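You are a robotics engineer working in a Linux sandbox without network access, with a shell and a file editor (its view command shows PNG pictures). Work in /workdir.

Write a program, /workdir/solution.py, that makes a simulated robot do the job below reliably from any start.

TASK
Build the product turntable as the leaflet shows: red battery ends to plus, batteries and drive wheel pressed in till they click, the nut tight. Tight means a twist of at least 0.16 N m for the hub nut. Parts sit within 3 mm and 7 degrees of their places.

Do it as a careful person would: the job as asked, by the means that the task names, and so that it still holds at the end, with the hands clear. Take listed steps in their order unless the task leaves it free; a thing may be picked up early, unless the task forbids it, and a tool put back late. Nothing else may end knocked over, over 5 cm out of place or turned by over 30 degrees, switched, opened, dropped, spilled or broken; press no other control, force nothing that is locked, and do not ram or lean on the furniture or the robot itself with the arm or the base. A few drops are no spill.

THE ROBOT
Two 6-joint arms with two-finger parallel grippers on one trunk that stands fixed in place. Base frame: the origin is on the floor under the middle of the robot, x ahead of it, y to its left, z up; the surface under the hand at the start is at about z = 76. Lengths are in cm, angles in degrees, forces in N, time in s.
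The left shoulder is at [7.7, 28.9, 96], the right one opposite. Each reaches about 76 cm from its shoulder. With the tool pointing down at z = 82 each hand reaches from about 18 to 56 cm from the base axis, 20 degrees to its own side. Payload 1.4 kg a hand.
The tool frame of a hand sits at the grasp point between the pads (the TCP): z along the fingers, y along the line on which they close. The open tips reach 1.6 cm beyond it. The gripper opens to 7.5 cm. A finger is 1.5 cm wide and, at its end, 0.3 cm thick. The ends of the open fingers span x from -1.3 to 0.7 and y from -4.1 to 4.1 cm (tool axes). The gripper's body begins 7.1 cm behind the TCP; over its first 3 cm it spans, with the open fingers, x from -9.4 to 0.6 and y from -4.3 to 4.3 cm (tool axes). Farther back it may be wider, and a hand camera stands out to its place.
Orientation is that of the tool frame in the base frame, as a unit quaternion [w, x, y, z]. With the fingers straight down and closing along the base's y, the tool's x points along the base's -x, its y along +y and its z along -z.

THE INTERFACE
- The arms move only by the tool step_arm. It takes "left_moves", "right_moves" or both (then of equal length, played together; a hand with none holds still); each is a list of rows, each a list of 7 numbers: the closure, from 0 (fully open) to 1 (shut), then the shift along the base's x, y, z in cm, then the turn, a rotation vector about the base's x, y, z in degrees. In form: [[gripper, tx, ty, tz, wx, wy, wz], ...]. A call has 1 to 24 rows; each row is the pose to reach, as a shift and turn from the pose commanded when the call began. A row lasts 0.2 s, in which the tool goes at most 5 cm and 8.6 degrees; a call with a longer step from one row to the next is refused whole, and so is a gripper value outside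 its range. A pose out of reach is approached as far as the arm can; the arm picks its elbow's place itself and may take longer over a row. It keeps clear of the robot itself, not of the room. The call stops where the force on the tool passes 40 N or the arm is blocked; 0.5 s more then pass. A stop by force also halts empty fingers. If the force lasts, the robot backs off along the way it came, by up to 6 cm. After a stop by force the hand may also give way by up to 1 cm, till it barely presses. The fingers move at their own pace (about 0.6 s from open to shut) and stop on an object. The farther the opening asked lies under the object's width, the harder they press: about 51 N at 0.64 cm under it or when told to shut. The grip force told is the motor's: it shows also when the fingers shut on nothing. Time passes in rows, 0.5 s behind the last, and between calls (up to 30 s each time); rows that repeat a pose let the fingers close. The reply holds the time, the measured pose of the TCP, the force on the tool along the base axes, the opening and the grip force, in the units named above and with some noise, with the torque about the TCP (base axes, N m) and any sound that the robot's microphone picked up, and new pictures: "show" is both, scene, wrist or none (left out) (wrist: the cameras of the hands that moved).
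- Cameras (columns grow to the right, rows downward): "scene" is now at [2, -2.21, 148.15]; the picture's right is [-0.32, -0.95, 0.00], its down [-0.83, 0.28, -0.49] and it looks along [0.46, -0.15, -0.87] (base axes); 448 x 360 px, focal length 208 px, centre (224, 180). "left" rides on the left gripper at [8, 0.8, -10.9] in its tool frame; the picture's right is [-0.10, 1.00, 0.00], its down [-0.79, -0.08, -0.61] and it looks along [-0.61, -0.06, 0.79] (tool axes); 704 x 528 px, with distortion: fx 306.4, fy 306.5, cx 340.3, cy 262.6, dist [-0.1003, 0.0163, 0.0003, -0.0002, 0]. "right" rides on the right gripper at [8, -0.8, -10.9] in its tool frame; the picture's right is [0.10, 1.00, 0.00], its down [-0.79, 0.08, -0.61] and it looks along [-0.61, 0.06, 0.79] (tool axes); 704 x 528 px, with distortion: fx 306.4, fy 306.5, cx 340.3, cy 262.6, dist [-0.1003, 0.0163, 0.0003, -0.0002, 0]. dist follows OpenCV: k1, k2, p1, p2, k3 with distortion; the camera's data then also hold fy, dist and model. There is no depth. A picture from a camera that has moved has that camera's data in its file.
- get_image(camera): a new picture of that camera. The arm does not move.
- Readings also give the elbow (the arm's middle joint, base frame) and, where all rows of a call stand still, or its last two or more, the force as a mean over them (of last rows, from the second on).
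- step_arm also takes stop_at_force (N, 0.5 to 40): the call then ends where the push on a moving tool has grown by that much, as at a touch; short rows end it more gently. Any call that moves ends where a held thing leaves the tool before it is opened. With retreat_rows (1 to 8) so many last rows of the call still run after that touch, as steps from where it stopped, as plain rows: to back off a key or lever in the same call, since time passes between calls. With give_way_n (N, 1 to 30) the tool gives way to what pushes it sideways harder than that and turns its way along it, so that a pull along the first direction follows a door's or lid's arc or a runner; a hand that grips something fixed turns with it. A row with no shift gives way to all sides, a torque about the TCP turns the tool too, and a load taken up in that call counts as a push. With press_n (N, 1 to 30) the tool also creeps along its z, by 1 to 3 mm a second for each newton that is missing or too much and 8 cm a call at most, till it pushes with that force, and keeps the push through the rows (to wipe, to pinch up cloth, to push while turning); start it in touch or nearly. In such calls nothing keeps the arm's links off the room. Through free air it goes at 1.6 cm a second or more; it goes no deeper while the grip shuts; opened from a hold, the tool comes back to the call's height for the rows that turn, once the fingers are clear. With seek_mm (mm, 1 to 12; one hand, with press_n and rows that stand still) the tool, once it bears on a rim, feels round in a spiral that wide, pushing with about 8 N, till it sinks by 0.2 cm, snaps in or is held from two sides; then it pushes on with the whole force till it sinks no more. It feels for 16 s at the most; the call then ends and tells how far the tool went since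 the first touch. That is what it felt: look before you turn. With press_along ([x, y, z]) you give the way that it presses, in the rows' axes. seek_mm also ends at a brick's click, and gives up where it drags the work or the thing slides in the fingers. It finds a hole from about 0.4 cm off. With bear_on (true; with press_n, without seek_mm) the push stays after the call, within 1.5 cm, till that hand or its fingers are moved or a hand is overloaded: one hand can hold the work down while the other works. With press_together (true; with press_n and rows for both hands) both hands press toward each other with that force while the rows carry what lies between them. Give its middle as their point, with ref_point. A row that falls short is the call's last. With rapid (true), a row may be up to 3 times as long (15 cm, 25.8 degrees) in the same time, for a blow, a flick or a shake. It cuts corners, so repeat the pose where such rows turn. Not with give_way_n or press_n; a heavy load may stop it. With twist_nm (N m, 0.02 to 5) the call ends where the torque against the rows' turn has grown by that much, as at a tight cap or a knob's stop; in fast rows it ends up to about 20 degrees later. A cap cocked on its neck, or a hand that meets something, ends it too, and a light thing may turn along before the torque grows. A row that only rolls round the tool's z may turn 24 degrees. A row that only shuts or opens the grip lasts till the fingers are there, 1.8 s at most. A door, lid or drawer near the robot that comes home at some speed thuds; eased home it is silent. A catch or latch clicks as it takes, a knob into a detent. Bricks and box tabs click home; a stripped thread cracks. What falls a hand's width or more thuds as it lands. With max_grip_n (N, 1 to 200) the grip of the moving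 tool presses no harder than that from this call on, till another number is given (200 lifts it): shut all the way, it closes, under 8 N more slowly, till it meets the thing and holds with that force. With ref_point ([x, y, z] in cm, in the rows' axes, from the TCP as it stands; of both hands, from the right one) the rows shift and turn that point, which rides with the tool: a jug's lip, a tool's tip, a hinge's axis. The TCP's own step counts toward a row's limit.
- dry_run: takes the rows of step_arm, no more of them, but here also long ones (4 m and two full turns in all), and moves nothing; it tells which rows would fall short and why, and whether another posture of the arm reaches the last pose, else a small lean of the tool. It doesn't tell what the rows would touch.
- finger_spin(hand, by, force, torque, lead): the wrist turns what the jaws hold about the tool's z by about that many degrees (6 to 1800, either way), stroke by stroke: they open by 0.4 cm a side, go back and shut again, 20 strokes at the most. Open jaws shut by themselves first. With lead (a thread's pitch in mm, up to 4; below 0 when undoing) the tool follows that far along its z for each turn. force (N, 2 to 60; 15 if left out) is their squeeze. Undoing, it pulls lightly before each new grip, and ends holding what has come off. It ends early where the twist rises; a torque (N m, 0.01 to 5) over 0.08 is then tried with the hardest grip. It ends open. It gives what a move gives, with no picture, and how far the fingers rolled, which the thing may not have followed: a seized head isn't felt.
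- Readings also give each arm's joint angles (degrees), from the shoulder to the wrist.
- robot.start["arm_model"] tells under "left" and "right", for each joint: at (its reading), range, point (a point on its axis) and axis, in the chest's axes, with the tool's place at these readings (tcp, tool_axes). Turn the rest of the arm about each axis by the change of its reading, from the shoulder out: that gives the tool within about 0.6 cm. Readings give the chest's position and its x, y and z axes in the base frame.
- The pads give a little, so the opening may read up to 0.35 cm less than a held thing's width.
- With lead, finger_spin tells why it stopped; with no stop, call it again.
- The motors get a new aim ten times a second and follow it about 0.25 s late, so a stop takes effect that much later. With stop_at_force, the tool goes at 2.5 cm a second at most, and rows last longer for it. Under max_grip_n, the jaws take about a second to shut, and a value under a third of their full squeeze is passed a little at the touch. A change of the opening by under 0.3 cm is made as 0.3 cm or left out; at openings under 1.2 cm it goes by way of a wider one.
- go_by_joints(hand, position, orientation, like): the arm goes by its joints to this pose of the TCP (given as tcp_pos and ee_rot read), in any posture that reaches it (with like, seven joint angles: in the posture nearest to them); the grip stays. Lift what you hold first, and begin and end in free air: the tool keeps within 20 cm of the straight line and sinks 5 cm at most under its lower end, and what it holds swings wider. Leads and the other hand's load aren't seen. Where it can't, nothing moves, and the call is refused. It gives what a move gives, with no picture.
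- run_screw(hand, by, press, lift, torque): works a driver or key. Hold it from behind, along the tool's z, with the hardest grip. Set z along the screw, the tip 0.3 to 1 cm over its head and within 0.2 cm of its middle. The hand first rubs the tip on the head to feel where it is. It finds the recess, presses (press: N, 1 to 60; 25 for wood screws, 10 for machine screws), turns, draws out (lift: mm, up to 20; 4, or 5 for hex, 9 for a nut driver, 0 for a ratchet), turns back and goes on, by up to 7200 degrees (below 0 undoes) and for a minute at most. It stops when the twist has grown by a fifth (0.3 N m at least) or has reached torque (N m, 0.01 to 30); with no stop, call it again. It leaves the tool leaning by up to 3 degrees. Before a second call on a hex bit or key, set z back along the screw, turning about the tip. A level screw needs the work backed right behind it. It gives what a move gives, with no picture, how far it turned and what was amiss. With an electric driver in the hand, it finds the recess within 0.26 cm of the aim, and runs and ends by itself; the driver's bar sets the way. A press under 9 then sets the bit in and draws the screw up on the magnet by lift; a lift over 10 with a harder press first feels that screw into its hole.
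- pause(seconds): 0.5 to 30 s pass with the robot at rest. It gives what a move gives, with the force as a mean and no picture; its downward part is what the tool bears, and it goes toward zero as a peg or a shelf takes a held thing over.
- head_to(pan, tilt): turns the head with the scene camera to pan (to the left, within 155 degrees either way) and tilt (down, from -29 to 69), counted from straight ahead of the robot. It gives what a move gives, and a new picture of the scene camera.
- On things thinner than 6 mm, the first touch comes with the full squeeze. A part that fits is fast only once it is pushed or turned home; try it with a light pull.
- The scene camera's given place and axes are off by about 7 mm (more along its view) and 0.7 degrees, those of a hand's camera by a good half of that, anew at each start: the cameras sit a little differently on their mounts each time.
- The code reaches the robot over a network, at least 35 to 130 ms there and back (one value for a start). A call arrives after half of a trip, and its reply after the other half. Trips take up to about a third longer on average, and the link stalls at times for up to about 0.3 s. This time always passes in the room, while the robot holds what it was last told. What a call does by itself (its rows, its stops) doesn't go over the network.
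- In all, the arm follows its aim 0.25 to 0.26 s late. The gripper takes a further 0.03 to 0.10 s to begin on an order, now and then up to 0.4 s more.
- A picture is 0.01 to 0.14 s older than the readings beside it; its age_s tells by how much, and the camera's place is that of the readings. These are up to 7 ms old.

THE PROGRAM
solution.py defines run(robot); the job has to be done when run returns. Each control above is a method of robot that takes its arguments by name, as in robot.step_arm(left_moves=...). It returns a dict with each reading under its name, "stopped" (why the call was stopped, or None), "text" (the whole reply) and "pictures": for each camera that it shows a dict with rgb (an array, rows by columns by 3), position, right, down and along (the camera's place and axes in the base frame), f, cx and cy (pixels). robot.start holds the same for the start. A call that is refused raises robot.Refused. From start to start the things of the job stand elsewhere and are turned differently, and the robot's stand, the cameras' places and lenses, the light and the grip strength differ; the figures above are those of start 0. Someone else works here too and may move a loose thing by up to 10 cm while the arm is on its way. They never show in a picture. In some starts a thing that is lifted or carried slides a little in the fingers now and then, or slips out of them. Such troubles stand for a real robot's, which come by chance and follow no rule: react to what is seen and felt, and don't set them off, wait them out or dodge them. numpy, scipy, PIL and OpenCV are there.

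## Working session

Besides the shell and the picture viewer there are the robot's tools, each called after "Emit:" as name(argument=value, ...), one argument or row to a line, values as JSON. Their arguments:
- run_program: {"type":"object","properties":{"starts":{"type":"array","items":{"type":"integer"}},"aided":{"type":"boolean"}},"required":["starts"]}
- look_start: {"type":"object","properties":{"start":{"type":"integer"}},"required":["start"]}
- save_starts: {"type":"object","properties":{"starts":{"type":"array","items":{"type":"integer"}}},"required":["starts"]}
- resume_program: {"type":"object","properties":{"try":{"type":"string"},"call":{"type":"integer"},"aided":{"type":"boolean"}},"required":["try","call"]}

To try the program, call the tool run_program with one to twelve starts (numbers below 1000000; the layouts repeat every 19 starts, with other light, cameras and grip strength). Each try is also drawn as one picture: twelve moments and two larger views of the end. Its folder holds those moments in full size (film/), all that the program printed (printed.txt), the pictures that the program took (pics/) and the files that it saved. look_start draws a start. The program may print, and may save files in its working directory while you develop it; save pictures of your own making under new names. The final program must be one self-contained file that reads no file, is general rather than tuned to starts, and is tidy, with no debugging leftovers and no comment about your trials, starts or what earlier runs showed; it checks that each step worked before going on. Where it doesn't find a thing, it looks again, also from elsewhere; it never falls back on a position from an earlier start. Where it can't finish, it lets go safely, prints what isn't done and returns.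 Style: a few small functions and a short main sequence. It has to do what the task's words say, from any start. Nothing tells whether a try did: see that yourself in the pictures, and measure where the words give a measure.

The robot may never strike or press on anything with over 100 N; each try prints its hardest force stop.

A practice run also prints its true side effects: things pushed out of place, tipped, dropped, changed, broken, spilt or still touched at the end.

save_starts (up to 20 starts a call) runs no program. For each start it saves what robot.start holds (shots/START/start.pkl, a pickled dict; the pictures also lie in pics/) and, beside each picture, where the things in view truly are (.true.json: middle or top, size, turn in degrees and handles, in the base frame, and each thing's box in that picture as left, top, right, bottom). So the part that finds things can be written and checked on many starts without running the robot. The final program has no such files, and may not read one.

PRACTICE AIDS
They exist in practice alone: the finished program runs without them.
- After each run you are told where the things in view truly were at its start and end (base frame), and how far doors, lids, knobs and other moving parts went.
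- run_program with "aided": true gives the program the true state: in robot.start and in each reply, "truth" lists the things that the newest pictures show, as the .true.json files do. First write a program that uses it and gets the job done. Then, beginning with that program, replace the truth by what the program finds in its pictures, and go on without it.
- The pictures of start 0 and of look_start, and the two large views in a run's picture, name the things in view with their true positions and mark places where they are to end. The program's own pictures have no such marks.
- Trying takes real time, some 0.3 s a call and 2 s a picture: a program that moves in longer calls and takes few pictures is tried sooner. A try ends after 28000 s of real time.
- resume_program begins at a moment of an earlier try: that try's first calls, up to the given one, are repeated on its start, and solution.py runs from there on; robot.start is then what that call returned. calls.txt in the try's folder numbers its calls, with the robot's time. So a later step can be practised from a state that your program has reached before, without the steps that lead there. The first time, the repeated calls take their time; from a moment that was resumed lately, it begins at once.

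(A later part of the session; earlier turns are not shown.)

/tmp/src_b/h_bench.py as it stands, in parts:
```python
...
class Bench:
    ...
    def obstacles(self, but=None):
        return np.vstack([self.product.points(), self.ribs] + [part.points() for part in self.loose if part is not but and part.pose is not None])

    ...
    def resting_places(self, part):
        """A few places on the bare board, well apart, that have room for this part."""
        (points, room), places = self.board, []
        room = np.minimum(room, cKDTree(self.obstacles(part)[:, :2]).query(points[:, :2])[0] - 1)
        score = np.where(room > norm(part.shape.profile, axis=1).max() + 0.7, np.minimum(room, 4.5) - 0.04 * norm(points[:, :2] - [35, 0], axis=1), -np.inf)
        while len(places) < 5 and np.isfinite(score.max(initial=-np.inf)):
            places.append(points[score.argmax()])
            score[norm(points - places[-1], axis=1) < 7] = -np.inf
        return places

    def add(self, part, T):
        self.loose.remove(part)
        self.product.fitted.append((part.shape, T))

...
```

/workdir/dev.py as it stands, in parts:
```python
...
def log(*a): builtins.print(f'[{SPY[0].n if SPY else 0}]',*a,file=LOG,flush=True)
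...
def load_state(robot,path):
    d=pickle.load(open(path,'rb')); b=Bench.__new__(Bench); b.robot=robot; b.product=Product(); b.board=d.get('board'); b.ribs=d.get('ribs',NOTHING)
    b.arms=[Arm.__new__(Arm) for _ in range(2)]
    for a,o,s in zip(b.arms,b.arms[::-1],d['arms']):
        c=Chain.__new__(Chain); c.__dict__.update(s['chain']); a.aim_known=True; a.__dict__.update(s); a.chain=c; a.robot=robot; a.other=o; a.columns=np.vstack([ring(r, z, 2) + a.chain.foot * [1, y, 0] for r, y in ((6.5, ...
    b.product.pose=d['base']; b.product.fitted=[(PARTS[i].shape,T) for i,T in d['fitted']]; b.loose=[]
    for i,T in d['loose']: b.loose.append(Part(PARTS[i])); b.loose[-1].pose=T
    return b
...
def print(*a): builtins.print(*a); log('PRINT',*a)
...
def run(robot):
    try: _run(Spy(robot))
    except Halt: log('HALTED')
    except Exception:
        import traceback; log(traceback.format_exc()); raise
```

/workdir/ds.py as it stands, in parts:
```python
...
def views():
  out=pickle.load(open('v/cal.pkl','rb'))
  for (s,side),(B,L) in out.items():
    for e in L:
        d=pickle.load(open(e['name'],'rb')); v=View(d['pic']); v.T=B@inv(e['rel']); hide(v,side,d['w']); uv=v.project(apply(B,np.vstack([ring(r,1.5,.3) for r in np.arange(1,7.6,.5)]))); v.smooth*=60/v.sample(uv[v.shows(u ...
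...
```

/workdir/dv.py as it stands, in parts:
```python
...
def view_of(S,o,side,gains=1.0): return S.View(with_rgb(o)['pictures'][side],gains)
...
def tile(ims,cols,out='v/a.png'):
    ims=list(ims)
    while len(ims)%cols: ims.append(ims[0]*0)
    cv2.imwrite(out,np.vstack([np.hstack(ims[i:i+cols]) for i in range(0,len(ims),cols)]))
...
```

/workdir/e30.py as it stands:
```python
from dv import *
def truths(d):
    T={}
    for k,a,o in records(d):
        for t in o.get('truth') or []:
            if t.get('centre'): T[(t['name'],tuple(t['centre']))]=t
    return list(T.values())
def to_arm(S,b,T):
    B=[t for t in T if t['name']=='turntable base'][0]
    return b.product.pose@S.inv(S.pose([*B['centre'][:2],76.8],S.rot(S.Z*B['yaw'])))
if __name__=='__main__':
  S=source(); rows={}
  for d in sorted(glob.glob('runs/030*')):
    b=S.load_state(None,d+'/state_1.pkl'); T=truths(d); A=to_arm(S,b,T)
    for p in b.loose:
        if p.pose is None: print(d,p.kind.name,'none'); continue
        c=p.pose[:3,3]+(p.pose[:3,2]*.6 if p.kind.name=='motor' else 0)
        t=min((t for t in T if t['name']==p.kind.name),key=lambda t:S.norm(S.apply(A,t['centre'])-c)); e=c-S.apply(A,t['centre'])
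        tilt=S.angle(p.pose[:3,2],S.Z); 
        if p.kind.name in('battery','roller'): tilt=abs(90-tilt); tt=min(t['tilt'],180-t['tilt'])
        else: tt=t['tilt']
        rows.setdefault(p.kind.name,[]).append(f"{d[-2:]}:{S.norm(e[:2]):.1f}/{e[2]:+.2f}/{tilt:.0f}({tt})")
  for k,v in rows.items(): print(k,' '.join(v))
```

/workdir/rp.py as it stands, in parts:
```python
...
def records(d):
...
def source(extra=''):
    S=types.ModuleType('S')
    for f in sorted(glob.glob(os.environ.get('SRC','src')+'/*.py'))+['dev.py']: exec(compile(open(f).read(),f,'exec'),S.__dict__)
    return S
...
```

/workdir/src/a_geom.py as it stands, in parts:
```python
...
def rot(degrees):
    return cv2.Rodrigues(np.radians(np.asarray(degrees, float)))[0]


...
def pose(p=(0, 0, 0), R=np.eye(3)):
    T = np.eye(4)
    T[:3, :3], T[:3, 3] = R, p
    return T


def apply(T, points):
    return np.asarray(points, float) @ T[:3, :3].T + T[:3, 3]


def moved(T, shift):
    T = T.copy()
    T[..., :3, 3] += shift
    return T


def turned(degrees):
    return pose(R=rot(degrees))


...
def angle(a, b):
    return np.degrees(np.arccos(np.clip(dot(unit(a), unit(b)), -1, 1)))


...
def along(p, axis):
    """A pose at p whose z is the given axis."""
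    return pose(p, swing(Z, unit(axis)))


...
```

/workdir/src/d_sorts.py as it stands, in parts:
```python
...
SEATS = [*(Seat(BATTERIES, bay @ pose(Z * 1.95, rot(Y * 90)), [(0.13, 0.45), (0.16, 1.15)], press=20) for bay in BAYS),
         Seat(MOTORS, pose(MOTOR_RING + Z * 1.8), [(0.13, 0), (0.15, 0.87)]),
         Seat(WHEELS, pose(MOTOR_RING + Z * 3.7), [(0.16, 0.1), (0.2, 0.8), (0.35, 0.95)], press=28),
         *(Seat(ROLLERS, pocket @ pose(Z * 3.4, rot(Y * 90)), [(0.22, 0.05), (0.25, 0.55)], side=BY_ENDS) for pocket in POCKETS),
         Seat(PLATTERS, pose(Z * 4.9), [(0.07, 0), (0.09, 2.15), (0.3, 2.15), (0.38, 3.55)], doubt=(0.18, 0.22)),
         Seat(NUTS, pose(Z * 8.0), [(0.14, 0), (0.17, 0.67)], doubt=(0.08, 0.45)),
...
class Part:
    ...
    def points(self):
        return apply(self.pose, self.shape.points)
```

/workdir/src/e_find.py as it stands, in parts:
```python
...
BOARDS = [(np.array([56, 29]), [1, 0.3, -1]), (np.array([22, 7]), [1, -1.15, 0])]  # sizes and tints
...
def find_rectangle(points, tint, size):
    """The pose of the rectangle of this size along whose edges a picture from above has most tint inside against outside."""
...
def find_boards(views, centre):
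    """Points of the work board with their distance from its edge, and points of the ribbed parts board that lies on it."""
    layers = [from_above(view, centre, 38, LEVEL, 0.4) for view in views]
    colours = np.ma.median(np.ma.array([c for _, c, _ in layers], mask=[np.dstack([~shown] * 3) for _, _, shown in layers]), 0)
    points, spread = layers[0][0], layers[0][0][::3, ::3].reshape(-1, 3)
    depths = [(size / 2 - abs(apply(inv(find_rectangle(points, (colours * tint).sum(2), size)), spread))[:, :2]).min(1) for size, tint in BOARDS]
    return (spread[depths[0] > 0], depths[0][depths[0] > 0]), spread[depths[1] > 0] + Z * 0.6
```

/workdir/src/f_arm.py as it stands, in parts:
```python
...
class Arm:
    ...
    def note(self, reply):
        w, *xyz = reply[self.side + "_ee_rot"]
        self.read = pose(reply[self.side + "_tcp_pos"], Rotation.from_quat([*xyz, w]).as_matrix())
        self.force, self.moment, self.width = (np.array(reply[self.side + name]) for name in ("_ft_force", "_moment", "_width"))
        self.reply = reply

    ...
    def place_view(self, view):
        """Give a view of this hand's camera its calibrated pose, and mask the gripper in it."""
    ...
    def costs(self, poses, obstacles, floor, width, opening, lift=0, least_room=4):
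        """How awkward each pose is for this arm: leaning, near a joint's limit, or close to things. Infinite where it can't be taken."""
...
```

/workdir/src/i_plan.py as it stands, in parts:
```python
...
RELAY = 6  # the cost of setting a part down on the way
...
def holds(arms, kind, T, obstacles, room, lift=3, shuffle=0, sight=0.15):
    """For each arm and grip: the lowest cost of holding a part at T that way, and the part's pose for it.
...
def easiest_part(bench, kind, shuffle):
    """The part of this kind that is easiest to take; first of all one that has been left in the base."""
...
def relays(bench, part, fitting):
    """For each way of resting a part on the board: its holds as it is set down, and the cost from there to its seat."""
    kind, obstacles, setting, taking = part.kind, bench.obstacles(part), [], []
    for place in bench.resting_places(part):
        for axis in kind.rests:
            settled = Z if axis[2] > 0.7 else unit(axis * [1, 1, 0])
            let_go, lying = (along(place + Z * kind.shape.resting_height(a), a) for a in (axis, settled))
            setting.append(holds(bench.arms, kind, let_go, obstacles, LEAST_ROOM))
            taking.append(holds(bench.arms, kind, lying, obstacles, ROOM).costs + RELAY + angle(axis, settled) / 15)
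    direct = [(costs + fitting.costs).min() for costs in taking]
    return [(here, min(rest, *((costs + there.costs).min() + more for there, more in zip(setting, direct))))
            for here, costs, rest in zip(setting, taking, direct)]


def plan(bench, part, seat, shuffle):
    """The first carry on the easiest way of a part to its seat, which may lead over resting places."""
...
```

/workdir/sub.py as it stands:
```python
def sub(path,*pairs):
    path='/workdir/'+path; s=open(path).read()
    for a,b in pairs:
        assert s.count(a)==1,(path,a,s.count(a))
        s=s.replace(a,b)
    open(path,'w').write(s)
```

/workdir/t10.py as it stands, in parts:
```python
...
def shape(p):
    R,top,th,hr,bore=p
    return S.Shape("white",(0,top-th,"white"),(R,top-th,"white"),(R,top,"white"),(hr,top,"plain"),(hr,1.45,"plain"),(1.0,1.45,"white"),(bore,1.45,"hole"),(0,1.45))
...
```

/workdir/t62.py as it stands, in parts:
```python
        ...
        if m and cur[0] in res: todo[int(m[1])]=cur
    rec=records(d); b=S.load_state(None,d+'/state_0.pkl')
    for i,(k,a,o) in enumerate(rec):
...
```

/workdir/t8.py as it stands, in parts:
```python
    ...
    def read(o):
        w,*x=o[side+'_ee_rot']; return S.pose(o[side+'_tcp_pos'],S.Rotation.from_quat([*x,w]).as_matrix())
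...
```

```bash
cd /workdir && sed -n '/^def find_boards/,$p' src/e_find.py; grep -n "find_boards" t*.py | head; cat > t71.py <<'E'
from dv import *
import glob,sys
S=source(); ims=[]
for d in sorted(sum((glob.glob('runs/'+g) for g in sys.argv[1:]),[])):
    b=S.load_state(None,d+'/state_0.pkl'); pts,room=b.board
    im=np.zeros((280,360,3),np.uint8)
    f=lambda p:(int((45-p[1])*4),int((80-p[0])*4))
    for p,r in zip(pts,room): cv2.circle(im,f(p),1,(0,int(min(255,50+r*50)),0),-1)
    for p in b.ribs: cv2.circle(im,f(p),1,(0,100,200),-1)
    cv2.circle(im,f(b.product.pose[:3,3]),30,(200,200,200),1)
    for p in b.loose:
        if p.pose is not None: cv2.circle(im,f(p.pose[:3,3]),int(p.shape.radius*4),(255,100,100),1)
    w=[p for p in b.loose if p.kind is S.WHEELS][0]
    for p in b.resting_places(w): cv2.circle(im,f(p),3,(0,0,255),-1)
    cv2.putText(im,d[5:],(2,14),0,.5,(0,255,255)); ims.append(im)
tile(ims,4)
E
python3 t71.py '052_*'
```

```text
def find_boards(views, centre):
    """Points of the work board with their distance from its edge, and points of the ribbed parts board that lies on it."""
    layers = [from_above(view, centre, 38, LEVEL, 0.4) for view in views]
    colours = np.ma.median(np.ma.array([c for _, c, _ in layers], mask=[np.dstack([~shown] * 3) for _, _, shown in layers]), 0)
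    points, spread = layers[0][0], layers[0][0][::3, ::3].reshape(-1, 3)
    depths = [(size / 2 - abs(apply(inv(find_rectangle(points, (colours * tint).sum(2), size)), spread))[:, :2]).min(1) for size, tint in BOARDS]
    return (spread[depths[0] > 0], depths[0][depths[0] > 0]), spread[depths[1] > 0] + Z * 0.6
t32.py:6:    (P,room),ribs=S.find_boards(views[:12],c); e=[]
```

View /workdir/v/a.png

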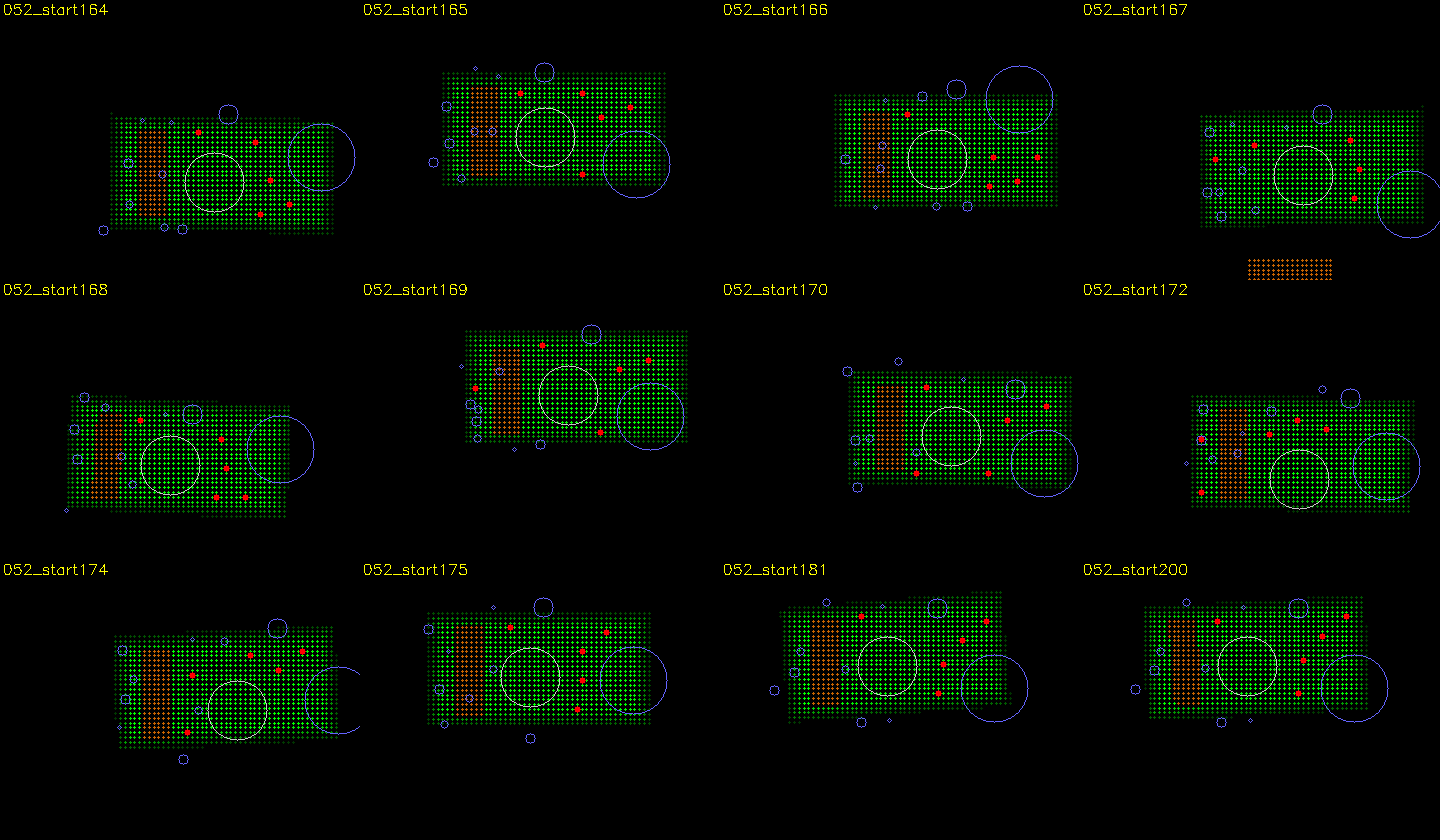

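```bash
cd /workdir && sed -n '/^def find_rectangle/,/^def find_boards/p' src/e_find.py; grep -n "^BOARDS" -B1 -A2 src/*.py; cat > t72.py <<'E'
from dv import *
from scipy.spatial import cKDTree
import time
S=source(); Z=S.Z
b=S.load_state(None,'runs/052_start169/state_3.pkl')
w=[p for p in b.loose if p.kind is S.WHEELS][0]
pts,edge=b.board; ob=b.obstacles(w); d=cKDTree(ob[:,:2]).query(pts[:,:2])[0]; room=np.minimum(edge,d-1)
print(np.linalg.norm(w.shape.profile,axis=1).max())
t=time.time()
for p,r,e,dd in zip(pts,room,edge,d):
    if r>1.5 and p[0]<56 and -22<p[1]<8:
        c=S.holds(b.arms,w.kind,S.along(p+Z*.55,Z),ob,S.ROOM).costs.reshape(2,-1).min(1)
        if np.isfinite(c).all(): print(p[:2],round(r,1),round(e,1),round(dd,1),c)
print(time.time()-t)
E
python3 t72.py
```

```text
def find_rectangle(points, tint, size):
    """The pose of the rectangle of this size along whose edges a picture from above has most tint inside against outside."""
    tint, scored = tint.filled(np.ma.median(tint)).astype(np.float32), []
    tint = tint.clip(*np.percentile(tint, (25, 99)))
    for R in (rot(Z * turn) for turn in np.arange(0, 180, 1.5)):
        depth = (size / 2 - abs((points - points.mean((0, 1))) @ R)[..., :2]).min(-1)
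        inside, outside = (abs(depth - middle) < 0.7 for middle in (0.7, -0.7))
        score = cv2.filter2D(tint, -1, inside / inside.sum() - outside / outside.sum(), borderType=cv2.BORDER_REPLICATE)
        scored.append((pose(points.reshape(-1, 3)[score.argmax()], R), score.max()))
    return best_of(scored)[0]


def find_boards(views, centre):
src/e_find.py-5-Sighting = namedtuple("Sighting", "T quality view")
src/e_find.py:6:BOARDS = [(np.array([56, 29]), [1, 0.3, -1]), (np.array([22, 7]), [1, -1.15, 0])]  # sizes and tints
src/e_find.py-7-
src/e_find.py-8-
1.3787313008704778
[ 40.8  -17.54] 1.9 2.1 2.9 [1.99 0.06]
[ 40.8  -16.34] 2.1 2.1 3.9 [1.76 0.06]
[ 42.   -16.34] 2.5 3.3 3.5 [1.99 0.06]
[ 43.2  -16.34] 2.1 4.5 3.1 [1.99 0.06]
[ 40.8  -15.14] 2.1 2.1 4.0 [1.05 0.06]
[ 42.   -15.14] 2.1 3.3 3.1 [1.35 0.06]
[ 40.8  -13.94] 2.1 2.1 3.3 [1.05 0.06]
[ 40.8  -12.74] 1.7 2.1 2.7 [0.67 0.13]
[43.2   1.66] 2.1 4.5 3.1 [0.06 0.06]
0.8417229652404785
```

```bash
cd /workdir && cat t32.py; grep -E " tw |turns|stroke" runs/052_start174/log.txt | tail -n 42 | cut -c1-200
```

```text
from e30 import *
import time
S=source(); Z=S.Z
for d in sorted(glob.glob('runs/030*')):
    b,views=run_views(S,d,d+'/state_0.pkl'); c=b.product.pose[:3,3]; T=truths(d); A=to_arm(S,b,T); t0=time.time()
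    (P,room),ribs=S.find_boards(views[:12],c); e=[]
    for pts,n in((P,'birch work board'),(ribs,'ribbed parts board')):
        t=[t for t in T if t['name']==n][0]; L=S.apply(S.inv(A@S.pose(t['centre'],S.rot(Z*t['yaw']))),pts); e+=[*L.min(0)[:2],*L.max(0)[:2]]
    st=pickle.load(open(d+'/state_1.pkl','rb')); st['board']=(P,room); st['ribs']=ribs; pickle.dump(st,open(d+'/state_1.pkl','wb'))
    print(d[-2:],np.round(e,1),'%.1fs'%(time.time()-t0))
[673] tw 4.94 0.09 0.07 [4.6 0.2 1.1]
[674] tw 4.97 0.05 0.07 [0.3 0.3 0.1]
[675] tw 5.0 0.09 0.07 [7.6 1.5 0.9]
[675] turns 5.00 2.81 [([41.7, -16.0, 84.2], 157.0, 0), ([41.7, -16.0, 80.7], -170.0, 0)]
[685] tw 5.03 0.09 0.06 [-2.6 -1.5  0.8]
[686] tw 5.06 0.08 0.06 [-6.5 -4.   1.1]
[687] tw 5.08 0.08 0.06 [-2.9 -1.5 -0.1]
[688] tw 5.11 0.04 0.06 [-3.  -2.6  0.1]
[689] tw 5.14 0.09 0.06 [-2.9 -2.6 -0.4]
[690] tw 5.17 0.08 0.06 [-5.8 -3.2  0.5]
[691] tw 5.19 0.05 0.07 [1.6 1.3 2.5]
[692] tw 5.22 0.09 0.06 [-3.8 -1.9  0. ]
[693] tw 5.25 0.07 0.07 [-3.2 -1.3  0.9]
[694] tw 5.28 0.11 0.07 [-4.3 -2.3 -1.1]
[695] tw 5.31 0.05 0.08 [0.7 0.4 1.7]
[696] tw 5.33 0.07 0.07 [5.  2.3 1.2]
[697] tw 5.36 0.07 0.08 [8.8 1.6 1.2]
[698] tw 5.39 0.04 0.08 [3.4 0.8 1.5]
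[699] tw 5.42 0.09 0.08 [ 4.9 -0.3  1.2]
[700] tw 5.44 0.06 0.07 [ 4.7  0.6 -1.6]
[701] tw 5.47 0.07 0.07 [ 1.  -0.9 -1.1]
[702] tw 5.5 0.06 0.07 [2.3 0.8 0.7]
[702] turns 5.50 2.77 [([41.7, -16.0, 84.1], -23.0, 0), ([41.7, -16.0, 80.7], -170.0, 0)]
[712] tw 5.53 0.03 0.06 [-0.6 -1.5 -0.5]
[713] tw 5.56 0.06 0.06 [-1.4 -1.   0.2]
[714] tw 5.58 0.07 0.06 [0.6 0.3 0. ]
[715] tw 5.61 0.04 0.07 [-4.4 -2.9  0.5]
[716] tw 5.64 0.08 0.06 [-3.9 -1.6 -0.8]
[717] tw 5.67 0.09 0.07 [-3.6 -1.8  0.4]
[718] tw 5.69 0.09 0.07 [ 1.  -0.1  0.2]
[719] tw 5.72 0.09 0.07 [-2.3 -1.3 -0.4]
[720] tw 5.75 0.09 0.07 [-2.4 -1.7 -0.2]
[721] tw 5.78 0.09 0.07 [-3.7 -0.5  0. ]
[722] tw 5.81 0.09 0.07 [7.5 2.2 1.4]
[723] tw 5.83 0.08 0.08 [7.2 1.7 0.8]
[724] tw 5.86 0.1 0.08 [5.  1.7 0.5]
[725] tw 5.89 0.1 0.08 [4.2 0.9 0.8]
[726] tw 5.92 0.18 0.09 [1.4 0.3 0.9]
[727] tw 5.94 0.33 0.07 [ 5.2  0.6 -0.8]
[728] tw 5.97 0.27 0.07 [ 2.6  0.  -0.9]
[728] PRINT The hub nut twists back with 0.20 N m more than it did running free, after 6.0 turns.
[728] turns 5.97 2.77 [([41.6, -16.0, 84.1], 170.0, 0), ([41.6, -16.0, 80.7], -171.0, 0)]
```

```bash
cd /workdir && cat > t73.py <<'E'
import glob,re
import numpy as np
for d in sorted(glob.glob('runs/04[68]_*')+glob.glob('runs/052_*')+glob.glob('runs/039_*')):
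    L=open(d+'/log.txt').read()
    tw=re.findall(r'\] tw (\S+) (\S+) (\S+)',L); tn=re.findall(r'\] turns (\S+) (\S+) \[\(\[.*?\], (\S+), \d+\), \(\[.*?\], (\S+), \d+\)',L)
    if len(tw)<6 or len(tn)<2: continue
    print(d[5:], [round(float(a)-float(b),2) for _,a,b in tw[-5:]], 'base', float(tn[0][3]), float(tn[-2][3]), float(tn[-1][3]))
E
python3 t73.py
```

```text
039_start114 [0.04, 0.15, 0.21, 0.25, 0.37] base -91.0 -91.0 -97.0
039_start115 [-0.03, 0.03, 0.03, 0.18, 0.27] base 77.0 77.0 75.0
039_start116 [0.14, 0.17, 0.1, 0.29, 0.35] base -90.0 -101.0 -103.0
039_start117 [0.06, 0.15, 0.2, 0.38, 0.22] base -169.0 -169.0 -179.0
039_start118 [0.09, 0.21, 0.14, 0.26, 0.45] base -90.0 -90.0 -94.0
039_start119 [0.02, 0.08, 0.09, 0.21, 0.36] base -90.0 -90.0 -93.0
039_start120 [0.0, 0.14, 0.22, 0.35, 0.38] base -85.0 -85.0 -90.0
039_start121 [-0.01, -0.01, 0.08, 0.21, 0.28] base -90.0 -91.0 -91.0
039_start122 [-0.01, 0.02, 0.08, 0.22, 0.29] base -93.0 -94.0 -94.0
039_start123 [0.11, 0.13, 0.18, 0.28, 0.32] base -174.0 -175.0 179.0
039_start124 [-0.03, 0.05, 0.12, 0.22, 0.3] base -86.0 -86.0 -88.0
039_start132 [0.0, 0.0, 0.1, 0.21, 0.27] base -90.0 -90.0 -91.0
046_start125 [0.03, 0.15, 0.27, 0.25, 0.42] base -91.0 -92.0 -101.0
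046_start126 [0.11, 0.18, 0.23, 0.28, 0.41] base -92.0 -93.0 -107.0
046_start127 [-0.03, 0.05, 0.16, 0.27, 0.34] base -90.0 -90.0 -93.0
046_start128 [0.06, 0.11, 0.24, 0.38, 0.45] base -90.0 -91.0 -101.0
046_start129 [0.0, 0.0, 0.13, 0.22, 0.43] base -90.0 -90.0 -91.0
046_start130 [0.02, 0.01, 0.14, 0.19, 0.3] base -91.0 -91.0 -91.0
046_start131 [0.02, 0.06, 0.16, 0.24, 0.33] base -90.0 -90.0 -95.0
046_start134 [0.01, 0.05, 0.14, 0.27, 0.41] base 76.0 76.0 74.0
046_start137 [0.03, 0.0, 0.1, 0.2, 0.26] base -91.0 -91.0 -91.0
046_start138 [-0.04, 0.08, 0.16, 0.26, 0.28] base -90.0 -91.0 -91.0
046_start143 [0.09, 0.11, 0.25, 0.41, 0.29] base -86.0 -86.0 -96.0
048_start152 [-0.01, 0.16, 0.24, 0.24, 0.3] base -91.0 -91.0 -97.0
048_start153 [-0.03, 0.03, 0.1, 0.22, 0.3] base 77.0 76.0 76.0
048_start154 [0.0, 0.12, 0.16, 0.25, 0.41] base -91.0 -91.0 -96.0
048_start155 [0.03, 0.04, 0.22, 0.32, 0.34] base -169.0 -169.0 -172.0
048_start156 [0.02, 0.13, 0.12, 0.2, 0.32] base -91.0 -91.0 -94.0
048_start157 [0.01, 0.08, 0.18, 0.28, 0.33] base -90.0 -91.0 -94.0
048_start158 [0.07, 0.05, 0.19, 0.27, 0.36] base -85.0 -85.0 -94.0
048_start159 [0.0, -0.02, 0.09, 0.19, 0.22] base -90.0 -91.0 -92.0
048_start160 [-0.02, 0.0, 0.1, 0.24, 0.28] base -90.0 -91.0 -91.0
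048_start161 [0.01, 0.08, 0.21, 0.25, 0.37] base -174.0 -175.0 179.0
048_start162 [-0.02, 0.1, 0.17, 0.24, 0.29] base -81.0 -81.0 -85.0
048_start163 [0.02, 0.13, 0.22, 0.24, 0.49] base -91.0 -92.0 -99.0
052_start164 [0.05, 0.02, 0.17, 0.24, 0.33] base -91.0 -93.0 -93.0
052_start165 [0.0, 0.0, 0.04, 0.19, 0.24] base -90.0 -90.0 -90.0
052_start166 [0.0, 0.08, 0.16, 0.24, 0.26] base -90.0 -90.0 -99.0
052_start167 [0.01, 0.01, 0.09, 0.24, 0.29] base -90.0 -91.0 -91.0
052_start168 [0.03, 0.16, 0.15, 0.3, 0.29] base -91.0 -92.0 -100.0
052_start170 [-0.03, 0.06, 0.09, 0.24, 0.31] base -90.0 -90.0 -92.0
052_start172 [0.01, 0.08, 0.14, 0.26, 0.44] base 77.0 77.0 73.0
052_start174 [0.02, 0.02, 0.09, 0.26, 0.2] base -169.0 -170.0 -171.0
052_start175 [0.0, 0.12, -0.01, 0.28, 0.46] base -91.0 -90.0 -92.0
052_start181 [-0.05, 0.08, 0.17, 0.23, 0.26] base -86.0 -86.0 -91.0
052_start200 [0.1, 0.12, 0.31, 0.46, 0.26] base -86.0 -87.0 -100.0
```

```bash
cd /workdir && cp -r src old/src_052 && python3 - <<'E'
from sub import sub
sub('src/h_bench.py',
('''        """A few places on the bare board, well apart, that have room for this part."""
        (points, room), places = self.board, []
        room = np.minimum(room, cKDTree(self.obstacles(part)[:, :2]).query(points[:, :2])[0] - 1)
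        score = np.where(room > norm(part.shape.profile, axis=1).max() + 0.7, np.minimum(room, 4.5) - 0.04 * norm(points[:, :2] - [35, 0], axis=1), -np.inf)
        while len(places) < 5 and np.isfinite(score.max(initial=-np.inf)):
            places.append(points[score.argmax()])
            score[norm(points - places[-1], axis=1) < 7] = -np.inf
        return places
''','''        """A few places on the bare board that have room for this part, with how cramped they are: the roomiest, and the nearest to both arms."""
        (points, room), size, chosen = self.board, norm(part.shape.profile, axis=1).max(), set()
        room = np.minimum(room, cKDTree(self.obstacles(part)[:, :2]).query(points[:, :2])[0] - 1)
        cramped, far = np.maximum(4.5 - room, 0), np.max([norm(points - arm.chain.foot, axis=1) for arm in self.arms], 0)
        for count, spare, nearness in ((5, 0.7, 0.04), (3, 0.3, 0.5)):
            cost = np.where(room > size + spare, cramped + nearness * far, np.inf)
            for _ in range(count):
                if np.isfinite(cost).any():
                    chosen.add(cost.argmin())
                    cost[norm(points - points[cost.argmin()], axis=1) < 7] = np.inf
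        return [(points[i], cramped[i]) for i in sorted(chosen)]
'''))
sub('src/i_plan.py',
('for place in bench.resting_places(part):','for place, cramped in bench.resting_places(part):'),
('.costs + RELAY + angle(axis, settled) / 15)','.costs + RELAY + cramped + angle(axis, settled) / 15)'))
sub('src/e_find.py',
('''    points, spread = layers[0][0], layers[0][0][::3, ::3].reshape(-1, 3)
    depths = [(size / 2 - abs(apply(inv(find_rectangle(points, (colours * tint).sum(2), size)), spread))[:, :2]).min(1) for size, tint in BOARDS]
    return (spread[depths[0] > 0], depths[0][depths[0] > 0]), spread[depths[1] > 0] + Z * 0.6
''','''    points, boards = layers[0][0], []
    for size, tint in BOARDS:
        depth = (size / 2 - abs(apply(inv(find_rectangle(points, (colours * tint).sum(2), size)), points))[..., :2]).min(-1)
        colours[depth < 0], inside = np.ma.masked, depth[::3, ::3] > 0
        boards.append((points[::3, ::3][inside], depth[::3, ::3][inside]))
    return boards[0], boards[1][0] + Z * 0.6
'''))
E
./mk.sh; grep -n "^def apply" -A3 src/a_geom.py; cat e30.py | head -30; cat > t74.py <<'E'
from e30 import *
import sys
S=source(); Z=S.Z
for d in sorted(sum((glob.glob('runs/'+g) for g in sys.argv[1:]),[])):
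    import re
    n=int(re.findall(r'STATE 0 call (\d+)',open(d+'/log.txt').read())[0])
    rec=records(d)[:n+1]; b=S.load_state(None,d+'/state_0.pkl'); views=[]; TT={}
    for i,(k,a,o) in enumerate(rec):
        for t in o.get('truth') or []: TT[t['name']]=t
        if 'left_tcp_pos' in o:
            for arm in b.arms: arm.note(o)
        if k=='get_image' and a['camera']!='scene':
            arm=b.arms[a['camera']=='right']; v=view_of(S,o,arm.side,arm.gains); v.q,v.width,v.arm=arm.q,arm.width,arm; arm.place_view(v); views.append(v)
    (P,room),ribs=S.find_boards(views,b.product.pose[:3,3]); e=[]
    for pts,old,n in((P,b.board[0],'birch work board'),(ribs,b.ribs,'ribbed parts board')):
        t=TT[n]
        for q in (pts,old):
            L=S.apply(S.inv(S.pose(t['centre'],S.rot(Z*t['yaw']))),q); e.append(np.round((L.min(0)+L.max(0))[:2]/2,1))
    print(d[5:],*e,flush=True)
E
(python3 t74.py '052_*' '039_*' > v/o1.txt 2>&1 & python3 t74.py '048_*' '046_*' > v/o2.txt 2>&1; wait); cat v/o1.txt v/o2.txt
```

```text
42:def apply(T, points):
43-    return np.asarray(points, float) @ T[:3, :3].T + T[:3, 3]
44-
45-
from dv import *
def truths(d):
    T={}
    for k,a,o in records(d):
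        for t in o.get('truth') or []:
            if t.get('centre'): T[(t['name'],tuple(t['centre']))]=t
    return list(T.values())
def to_arm(S,b,T):
    B=[t for t in T if t['name']=='turntable base'][0]
    return b.product.pose@S.inv(S.pose([*B['centre'][:2],76.8],S.rot(S.Z*B['yaw'])))
if __name__=='__main__':
  S=source(); rows={}
  for d in sorted(glob.glob('runs/030*')):
    b=S.load_state(None,d+'/state_1.pkl'); T=truths(d); A=to_arm(S,b,T)
    for p in b.loose:
        if p.pose is None: print(d,p.kind.name,'none'); continue
        c=p.pose[:3,3]+(p.pose[:3,2]*.6 if p.kind.name=='motor' else 0)
        t=min((t for t in T if t['name']==p.kind.name),key=lambda t:S.norm(S.apply(A,t['centre'])-c)); e=c-S.apply(A,t['centre'])
        tilt=S.angle(p.pose[:3,2],S.Z); 
        if p.kind.name in('battery','roller'): tilt=abs(90-tilt); tt=min(t['tilt'],180-t['tilt'])
        else: tt=t['tilt']
        rows.setdefault(p.kind.name,[]).append(f"{d[-2:]}:{S.norm(e[:2]):.1f}/{e[2]:+.2f}/{tilt:.0f}({tt})")
  for k,v in rows.items(): print(k,' '.join(v))
039_start114 [-1.4  0.6] [-1.4  0.6] [-1.5  0.2] [-1.5  0.2]
039_start115 [ 0.7 -0.6] [ 0.7 -0.6] [0.6 0.4] [0.6 0.4]
039_start116 [-0.2 -0.2] [-0.2 -0.2] [-0.3 -0. ] [-0.3 -0. ]
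039_start117 [-2.4  0.6] [-2.4  0.6] [-2.6 -0.2] [-2.6 -0.2]
039_start118 [-0.7  0.3] [-0.7  0.3] [-0.8  0.5] [-0.8  0.5]
039_start119 [ 0.7 -0.6] [ 0.7 -0.6] [ 0.5 -0.2] [0.5 0.4]
039_start120 [-0.9  0.3] [-0.9  0.3] [-1.4  0.1] [-1.4  0.1]
039_start121 [ 1.  -0.3] [ 1.  -0.3] [0.8 0.7] [0.8 0.7]
039_start122 [-0.3 -0.7] [-0.3 -0.7] [-0.4 -0.5] [-0.4 -0.5]
039_start123 [ 0.2 -0.4] [ 0.2 -0.4] [-0.  -0.2] [-0.  -0.2]
039_start124 [-0.3  1.7] [-0.3  1.7] [-0.7  2.5] [-0.7  2.5]
039_start132 [1.  0.6] [1.  0.6] [0.8 1.6] [0.8 1.6]
052_start164 [-0.5  0.2] [-0.5  0.2] [-0.6  0.2] [-0.6  0.8]
052_start165 [-0.5  0.2] [-0.5  0.2] [-0.7  0.6] [-0.7  0.6]
052_start166 [-0.5  0.2] [-0.5  0.2] [-0.7 -0. ] [-0.7 -0. ]
052_start167 [-1.1  0.8] [-1.1  0.8] [-1.3  0.6] [ 10.7 -24.6]
052_start168 [ 0.1 -0.7] [ 0.1 -0.7] [-0.6  0. ] [-0.6  0. ]
052_start169 [0.1 0.9] [0.1 0.9] [-0.1  0.7] [-0.1  0.7]
052_start170 [0.9 0.5] [0.9 0.5] [0.7 0.9] [0.7 1.5]
052_start172 [ 0.5 -0.7] [ 0.5 -0.7] [0.4 0.3] [0.4 0.3]
052_start174 [-2.5  0.7] [-2.5  0.7] [-2.7 -0.1] [-2.7 -0.1]
052_start175 [-1.   0.3] [-1.   0.3] [-1.2 -0.1] [-1.2  0.5]
052_start181 [-0.3  1.8] [-0.3  1.8] [-0.6  2.5] [-0.6  2.5]
052_start200 [-0.3  1.4] [-0.3  1.4] [-0.8  2.6] [-0.8  2.6]
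046_start125 [-0.7 -0.3] [-0.7 -0.3] [-0.8 -0.2] [-0.8 -0.2]
046_start126 [-0.4  0.4] [-0.4  0.4] [-0.5  0.4] [-0.5  0.4]
046_start127 [-0.5 -0. ] [-0.5 -0. ] [-0.7  0.4] [-0.7  0.4]
046_start128 [-0.6  0.2] [-0.6  0.2] [-0.8 -0. ] [-0.8  3.6]
046_start129 [-1.3  0.6] [-1.3  0.6] [-1.5  0.4] [-1.5  0.4]
046_start130 [ 0.4 -0.8] [ 0.4 -0.8] [ 0.8 -0. ] [ 0.8 -0. ]
046_start131 [0.3 0.8] [0.3 0.8] [0.1 1.2] [0.1 1.2]
046_start134 [ 0.6 -0.1] [ 0.6 -0.1] [-0.1  0.3] [-0.1  0.3]
046_start136 [-2.6  0.8] [-2.6  0.8] [-2.8  0.6] [-2.8  0. ]
046_start137 [-0.9  0.4] [-0.9  0.4] [-1. -0.] [-1.   0.6]
046_start138 [ 0.7 -0.6] [ 0.7 -0.6] [0.5 0.4] [0.5 0.4]
046_start143 [-0.3  2. ] [-0.3  2. ] [-0.8  2.2] [-0.8  2.2]
048_start152 [-1.2  0.6] [-1.2  0.6] [-1.3  0.2] [-1.3  0.2]
048_start153 [ 0.6 -0.7] [ 0.6 -0.7] [0.5 0.3] [0.5 0.3]
048_start154 [-0.3 -0.1] [-0.3 -0.1] [-0.4  0.1] [-0.4  0.1]
048_start155 [-1.7  0.6] [-1.7  0.6] [-2.5 -0.2] [-2.5 -0.2]
048_start156 [-0.5  0.4] [-0.5  0.4] [-0.7  0.6] [-0.7  0.6]
048_start157 [ 0.7 -0.6] [ 0.7 -0.6] [ 0.5 -0.2] [0.5 0.4]
048_start158 [-1.1  0.2] [-1.1  0.2] [-1.4 -0. ] [-1.4 -0. ]
048_start159 [ 1.  -0.4] [ 1.  -0.4] [0.8 0.6] [0.8 0.6]
048_start160 [-0.1 -0.5] [-0.1 -0.5] [-0.2 -0.3] [-0.2 -0.3]
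048_start161 [-0.3 -0.5] [-0.3 -0.5] [-0.5 -0.3] [-0.5 -0.3]
048_start162 [-0.8  1.4] [-0.8  1.4] [-0.7  1.9] [-0.6  2.5]
048_start163 [-0.6 -0.3] [-0.6 -0.3] [-0.7 -0.2] [-0.7 -0.2]
```

```bash
cd /workdir && cat > t75.py <<'E'
from dv import *
import glob,sys,time
S=source(); Z=S.Z; S.log=lambda *a:None
rng=np.random.default_rng(int(sys.argv[1])); runs={}
for d in sorted(glob.glob('runs/048_*')+glob.glob('runs/052_*')+glob.glob('runs/046_start131')): runs[int(d.split('start')[1])%19]=d
runs[17]='runs/046_start131'
for lay,d in sorted(runs.items()):
    if lay%2!=int(sys.argv[1])%2: continue
    out=[]; t0=time.time()
    for k,seat in enumerate(S.SEATS):
        cs=[]
        for rep in range(3):
            b=S.load_state(None,f'{d}/state_{k}.pkl')
            b.product.pose=S.moved(b.product.pose@S.turned(Z*rng.normal(0,3)),rng.normal(0,.6,3)*[1,1,0])
            part=S.easiest_part(b,seat.kind,0)
            if part.pose is None: continue
            part.pose=S.moved(part.pose,rng.normal(0,.2,3)*[1,1,0])
            got=[]; S.log=lambda *a:got.append(a)
            try: c=S.plan(b,part,seat,0); cs.append(got[-1][7].split()[5].split('.')[0]+('' if c.to_seat else 'r'))
            except S.Trouble: cs.append('INF')
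        out.append(seat.kind.name[:4]+' '+','.join(cs))
    print(lay,d[5:],' | '.join(out),'%.0fs'%(time.time()-t0),flush=True)
E
(OMP_NUM_THREADS=1 timeout 560 python3 t75.py 0 > v/o1.txt 2>&1 & OMP_NUM_THREADS=1 timeout 560 python3 t75.py 1 > v/o2.txt 2>&1; wait); cat v/o1.txt v/o2.txt
```

```text
0 048_start152 batt 3,3,3 | batt 3,3,3 | moto 9r,9r,9r | driv 0,0,0 | roll 2,2,2 | roll 2,2,2 | roll 2,2,2 | plat 0,0,0 | hub  1,0,1 | plin 0,0,2 61s
2 048_start154 batt 7,6,6 | batt 13,13r,13r | moto 1,1,1 | driv 0,0,0 | roll 6,5,6 | roll 2,2,2 | roll 2,2,2 | plat 0,0,0 | hub  1,1,1 | plin 3,2,2 151s
1 052_start172 batt 3,3,3 | batt 9,9,9 | moto 1,1,1 | driv 0,0,0 | roll 2,2,2 | roll 2,2,2 | roll 15r,15r,15r | plat 0,0,0 | hub  0,0,0 | plin 0,0,0 186s
3 052_start174 batt 6,6,6 | batt 10,10,10 | moto 18r,18r,18r | driv 1,1,0 | roll 2,2,2 | roll 15r,15r,15r | roll 4,4,4 | plat 0,0,0 | hub  7r,2,7r | plin 2,2,2 231s
5 048_start157 batt 3,3,3 | batt 3,3,3 | moto 1,1,1 | driv 0,0,0 | roll 2,2,2 | roll 14r,14r,14r | roll 3,3,3 | plat 0,0,0 | hub  1,0,1 | plin 0,0,0 61s
7 048_start159 batt 3,3,3 | batt 7,6,7 | moto 3,4,3 | driv 0,0,0 | roll 2,2,2 | roll 2,2,2 | roll 4,3,4 | plat 0,0,0 | hub  2,2,2 | plin 0,0,0 11s
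```

```bash
cd /workdir && cat > t76.py <<'E'
from dv import *
import cProfile,pstats
S=source(); S.log=lambda *a:None
b=S.load_state(None,'runs/048_start154/state_1.pkl'); part=S.easiest_part(b,S.BATTERIES,0)
cProfile.run('S.plan(b,part,S.SEATS[1],0)','v/prof'); pstats.Stats('v/prof').sort_stats('cumtime').print_stats(14)
E
OMP_NUM_THREADS=1 python3 t76.py | cut -c1-150; cat src/c_chain.py
```

```text
Mon Dec 28 07:31:14 2026    v/prof

         33882561 function calls in 65.266 seconds

   Ordered by: cumulative time
   List reduced from 153 to 14 due to restriction <14>

   ncalls  tottime  percall  cumtime  percall filename:lineno(function)
        1    0.000    0.000   65.266   65.266 {built-in method builtins.exec}
        1    0.000    0.000   65.266   65.266 <string>:1(<module>)
        1    0.000    0.000   65.266   65.266 src/i_plan.py:53(plan)
      194    1.161    0.006   65.189    0.336 src/i_plan.py:18(holds)
        1    0.004    0.004   64.646   64.646 src/i_plan.py:39(relays)
    56260    6.916    0.000   61.742    0.001 src/f_arm.py:196(costs)
    59712    7.500    0.000   22.223    0.000 src/c_gripper.py:46(gripper_distance)
    56260    0.340    0.000   20.266    0.000 src/f_arm.py:43(joints)
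    56260    6.125    0.000   19.615    0.000 src/c_chain.py:34(inverse)
  1541854   15.758    0.000   15.758    0.000 {method 'reduce' of 'numpy.ufunc' objects}
   239235    0.133    0.000   11.615    0.000 {method 'max' of 'numpy.ndarray' objects}




# ---------------------------------------------------------------- the arms

JOINTS = [0, 1, 3, 4, 5, 6]


class Chain:
    """Forward and inverse kinematics of one arm: a turn, three parallel pitches, a wrist yaw and a roll."""

    def __init__(self, start, side):
        model, chest = start["arm_model"][side], np.array(start["chest position"])
        self.rest, self.limits = np.array(model["at"])[JOINTS], np.array(model["range"])[JOINTS]
        self.points, self.axes = np.array(model["point"])[JOINTS] + chest, unit(np.array(model["axis"])[JOINTS])
        self.tool = pose(model["tcp"] + chest, Rotation.from_matrix(np.array(model["tool_axes"]).T).as_matrix())
        self.foot = self.points[0]
        wrist = self.points[5] + self.axes[5] * ((self.points[4] - self.points[5]) @ self.axes[5])
        self.wrist_in_tool = apply(inv(self.tool), wrist)
        self.axes_in_tool = self.axes @ self.tool[:3, :3]
        out = np.cross(self.axes[1], Z)
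        self.bearing = np.arctan2(out[1], out[0])
        self.links = np.diff([0] + [p[2] + 1j * ((p - self.foot) @ out) for p in (*self.points[1:4], wrist)])
        self.yaw_axis = self.axes[4, 2] + 1j * (self.axes[4] @ out)
        self.limits[2, 0] = max(self.limits[2, 0], self.rest[2] - np.degrees(np.angle(self.links[2] / self.links[1])) + 14)
        self.hand = np.sign(self.axes[4] @ np.cross(self.axes[1], self.axes[5]))

    def forward(self, q):
        T = np.eye(4)
        for point, axis, turn in zip(self.points, self.axes, q - self.rest):
            R = rot(axis * turn)
            T = T @ pose(point - R @ point, R)
        return T @ self.tool

    def inverse(self, T):
        """Joint angles for one tool pose or a stack of them; the elbow is stretched where a pose is out of reach."""
        R = T[..., :3, :3]
        wrist = R @ self.wrist_in_tool + T[..., :3, 3] - self.foot * [1, 1, 0]
        out, roll_axis, carried = unit(wrist * [1, 1, 0]), R @ self.axes_in_tool[5], R @ self.axes_in_tool[4]
        across = np.cross(Z, out)
        yaw_axis = self.hand * unit(np.cross(across, roll_axis))
        pitch = np.angle((yaw_axis[..., 2] + 1j * dot(yaw_axis, out)) / self.yaw_axis)
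        shoulder, upper, fore, hand = self.links
        span = wrist[..., 2] + 1j * dot(wrist, out) - hand * np.exp(1j * pitch) - shoulder
        cosine = (abs(span) ** 2 - abs(upper) ** 2 - abs(fore) ** 2) / (2 * abs(upper * fore))
        elbow = np.arccos(np.clip(cosine, -1, 1)) - np.angle(fore / upper)
        lift = np.angle(span / (upper + fore * np.exp(1j * elbow)))
        turn = np.angle((out[..., 0] + 1j * out[..., 1]) * np.exp(-1j * self.bearing)) * self.axes[0, 2]
        yaw = -self.hand * (np.arcsin(dot(roll_axis, across)) - np.arcsin(self.axes[5] @ self.axes[1]))
        roll = np.arctan2(dot(np.cross(yaw_axis, carried), roll_axis), dot(yaw_axis, carried))
        return (self.rest + np.degrees(np.stack([turn, lift, elbow, pitch - lift - elbow, yaw, roll], -1)) + 180) % 360 - 180

    def room(self, q):
        """How many degrees these joint angles stay off the limits."""
        return np.minimum(q - self.limits[:, 0], self.limits[:, 1] - q).min(-1)
```

```bash
cd /workdir && sed -i 's/if lay%2!=int(sys.argv\[1\])%2: continue/if str(lay) not in sys.argv[2:]: continue/; s/range(3)/range(2)/' t75.py && (OMP_NUM_THREADS=1 timeout 1500 python3 t75.py 0 4 6 8 10 12 14 > v/o1.txt 2>&1 & OMP_NUM_THREADS=1 timeout 1500 python3 t75.py 1 17 9 11 13 15 16 18 > v/o2.txt 2>&1; wait); cat v/o1.txt v/o2.txt
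```

```text
Still running in the background as job /tmp/bash_jobs.1000/eca1a832d6f3 (pid 24881).
```

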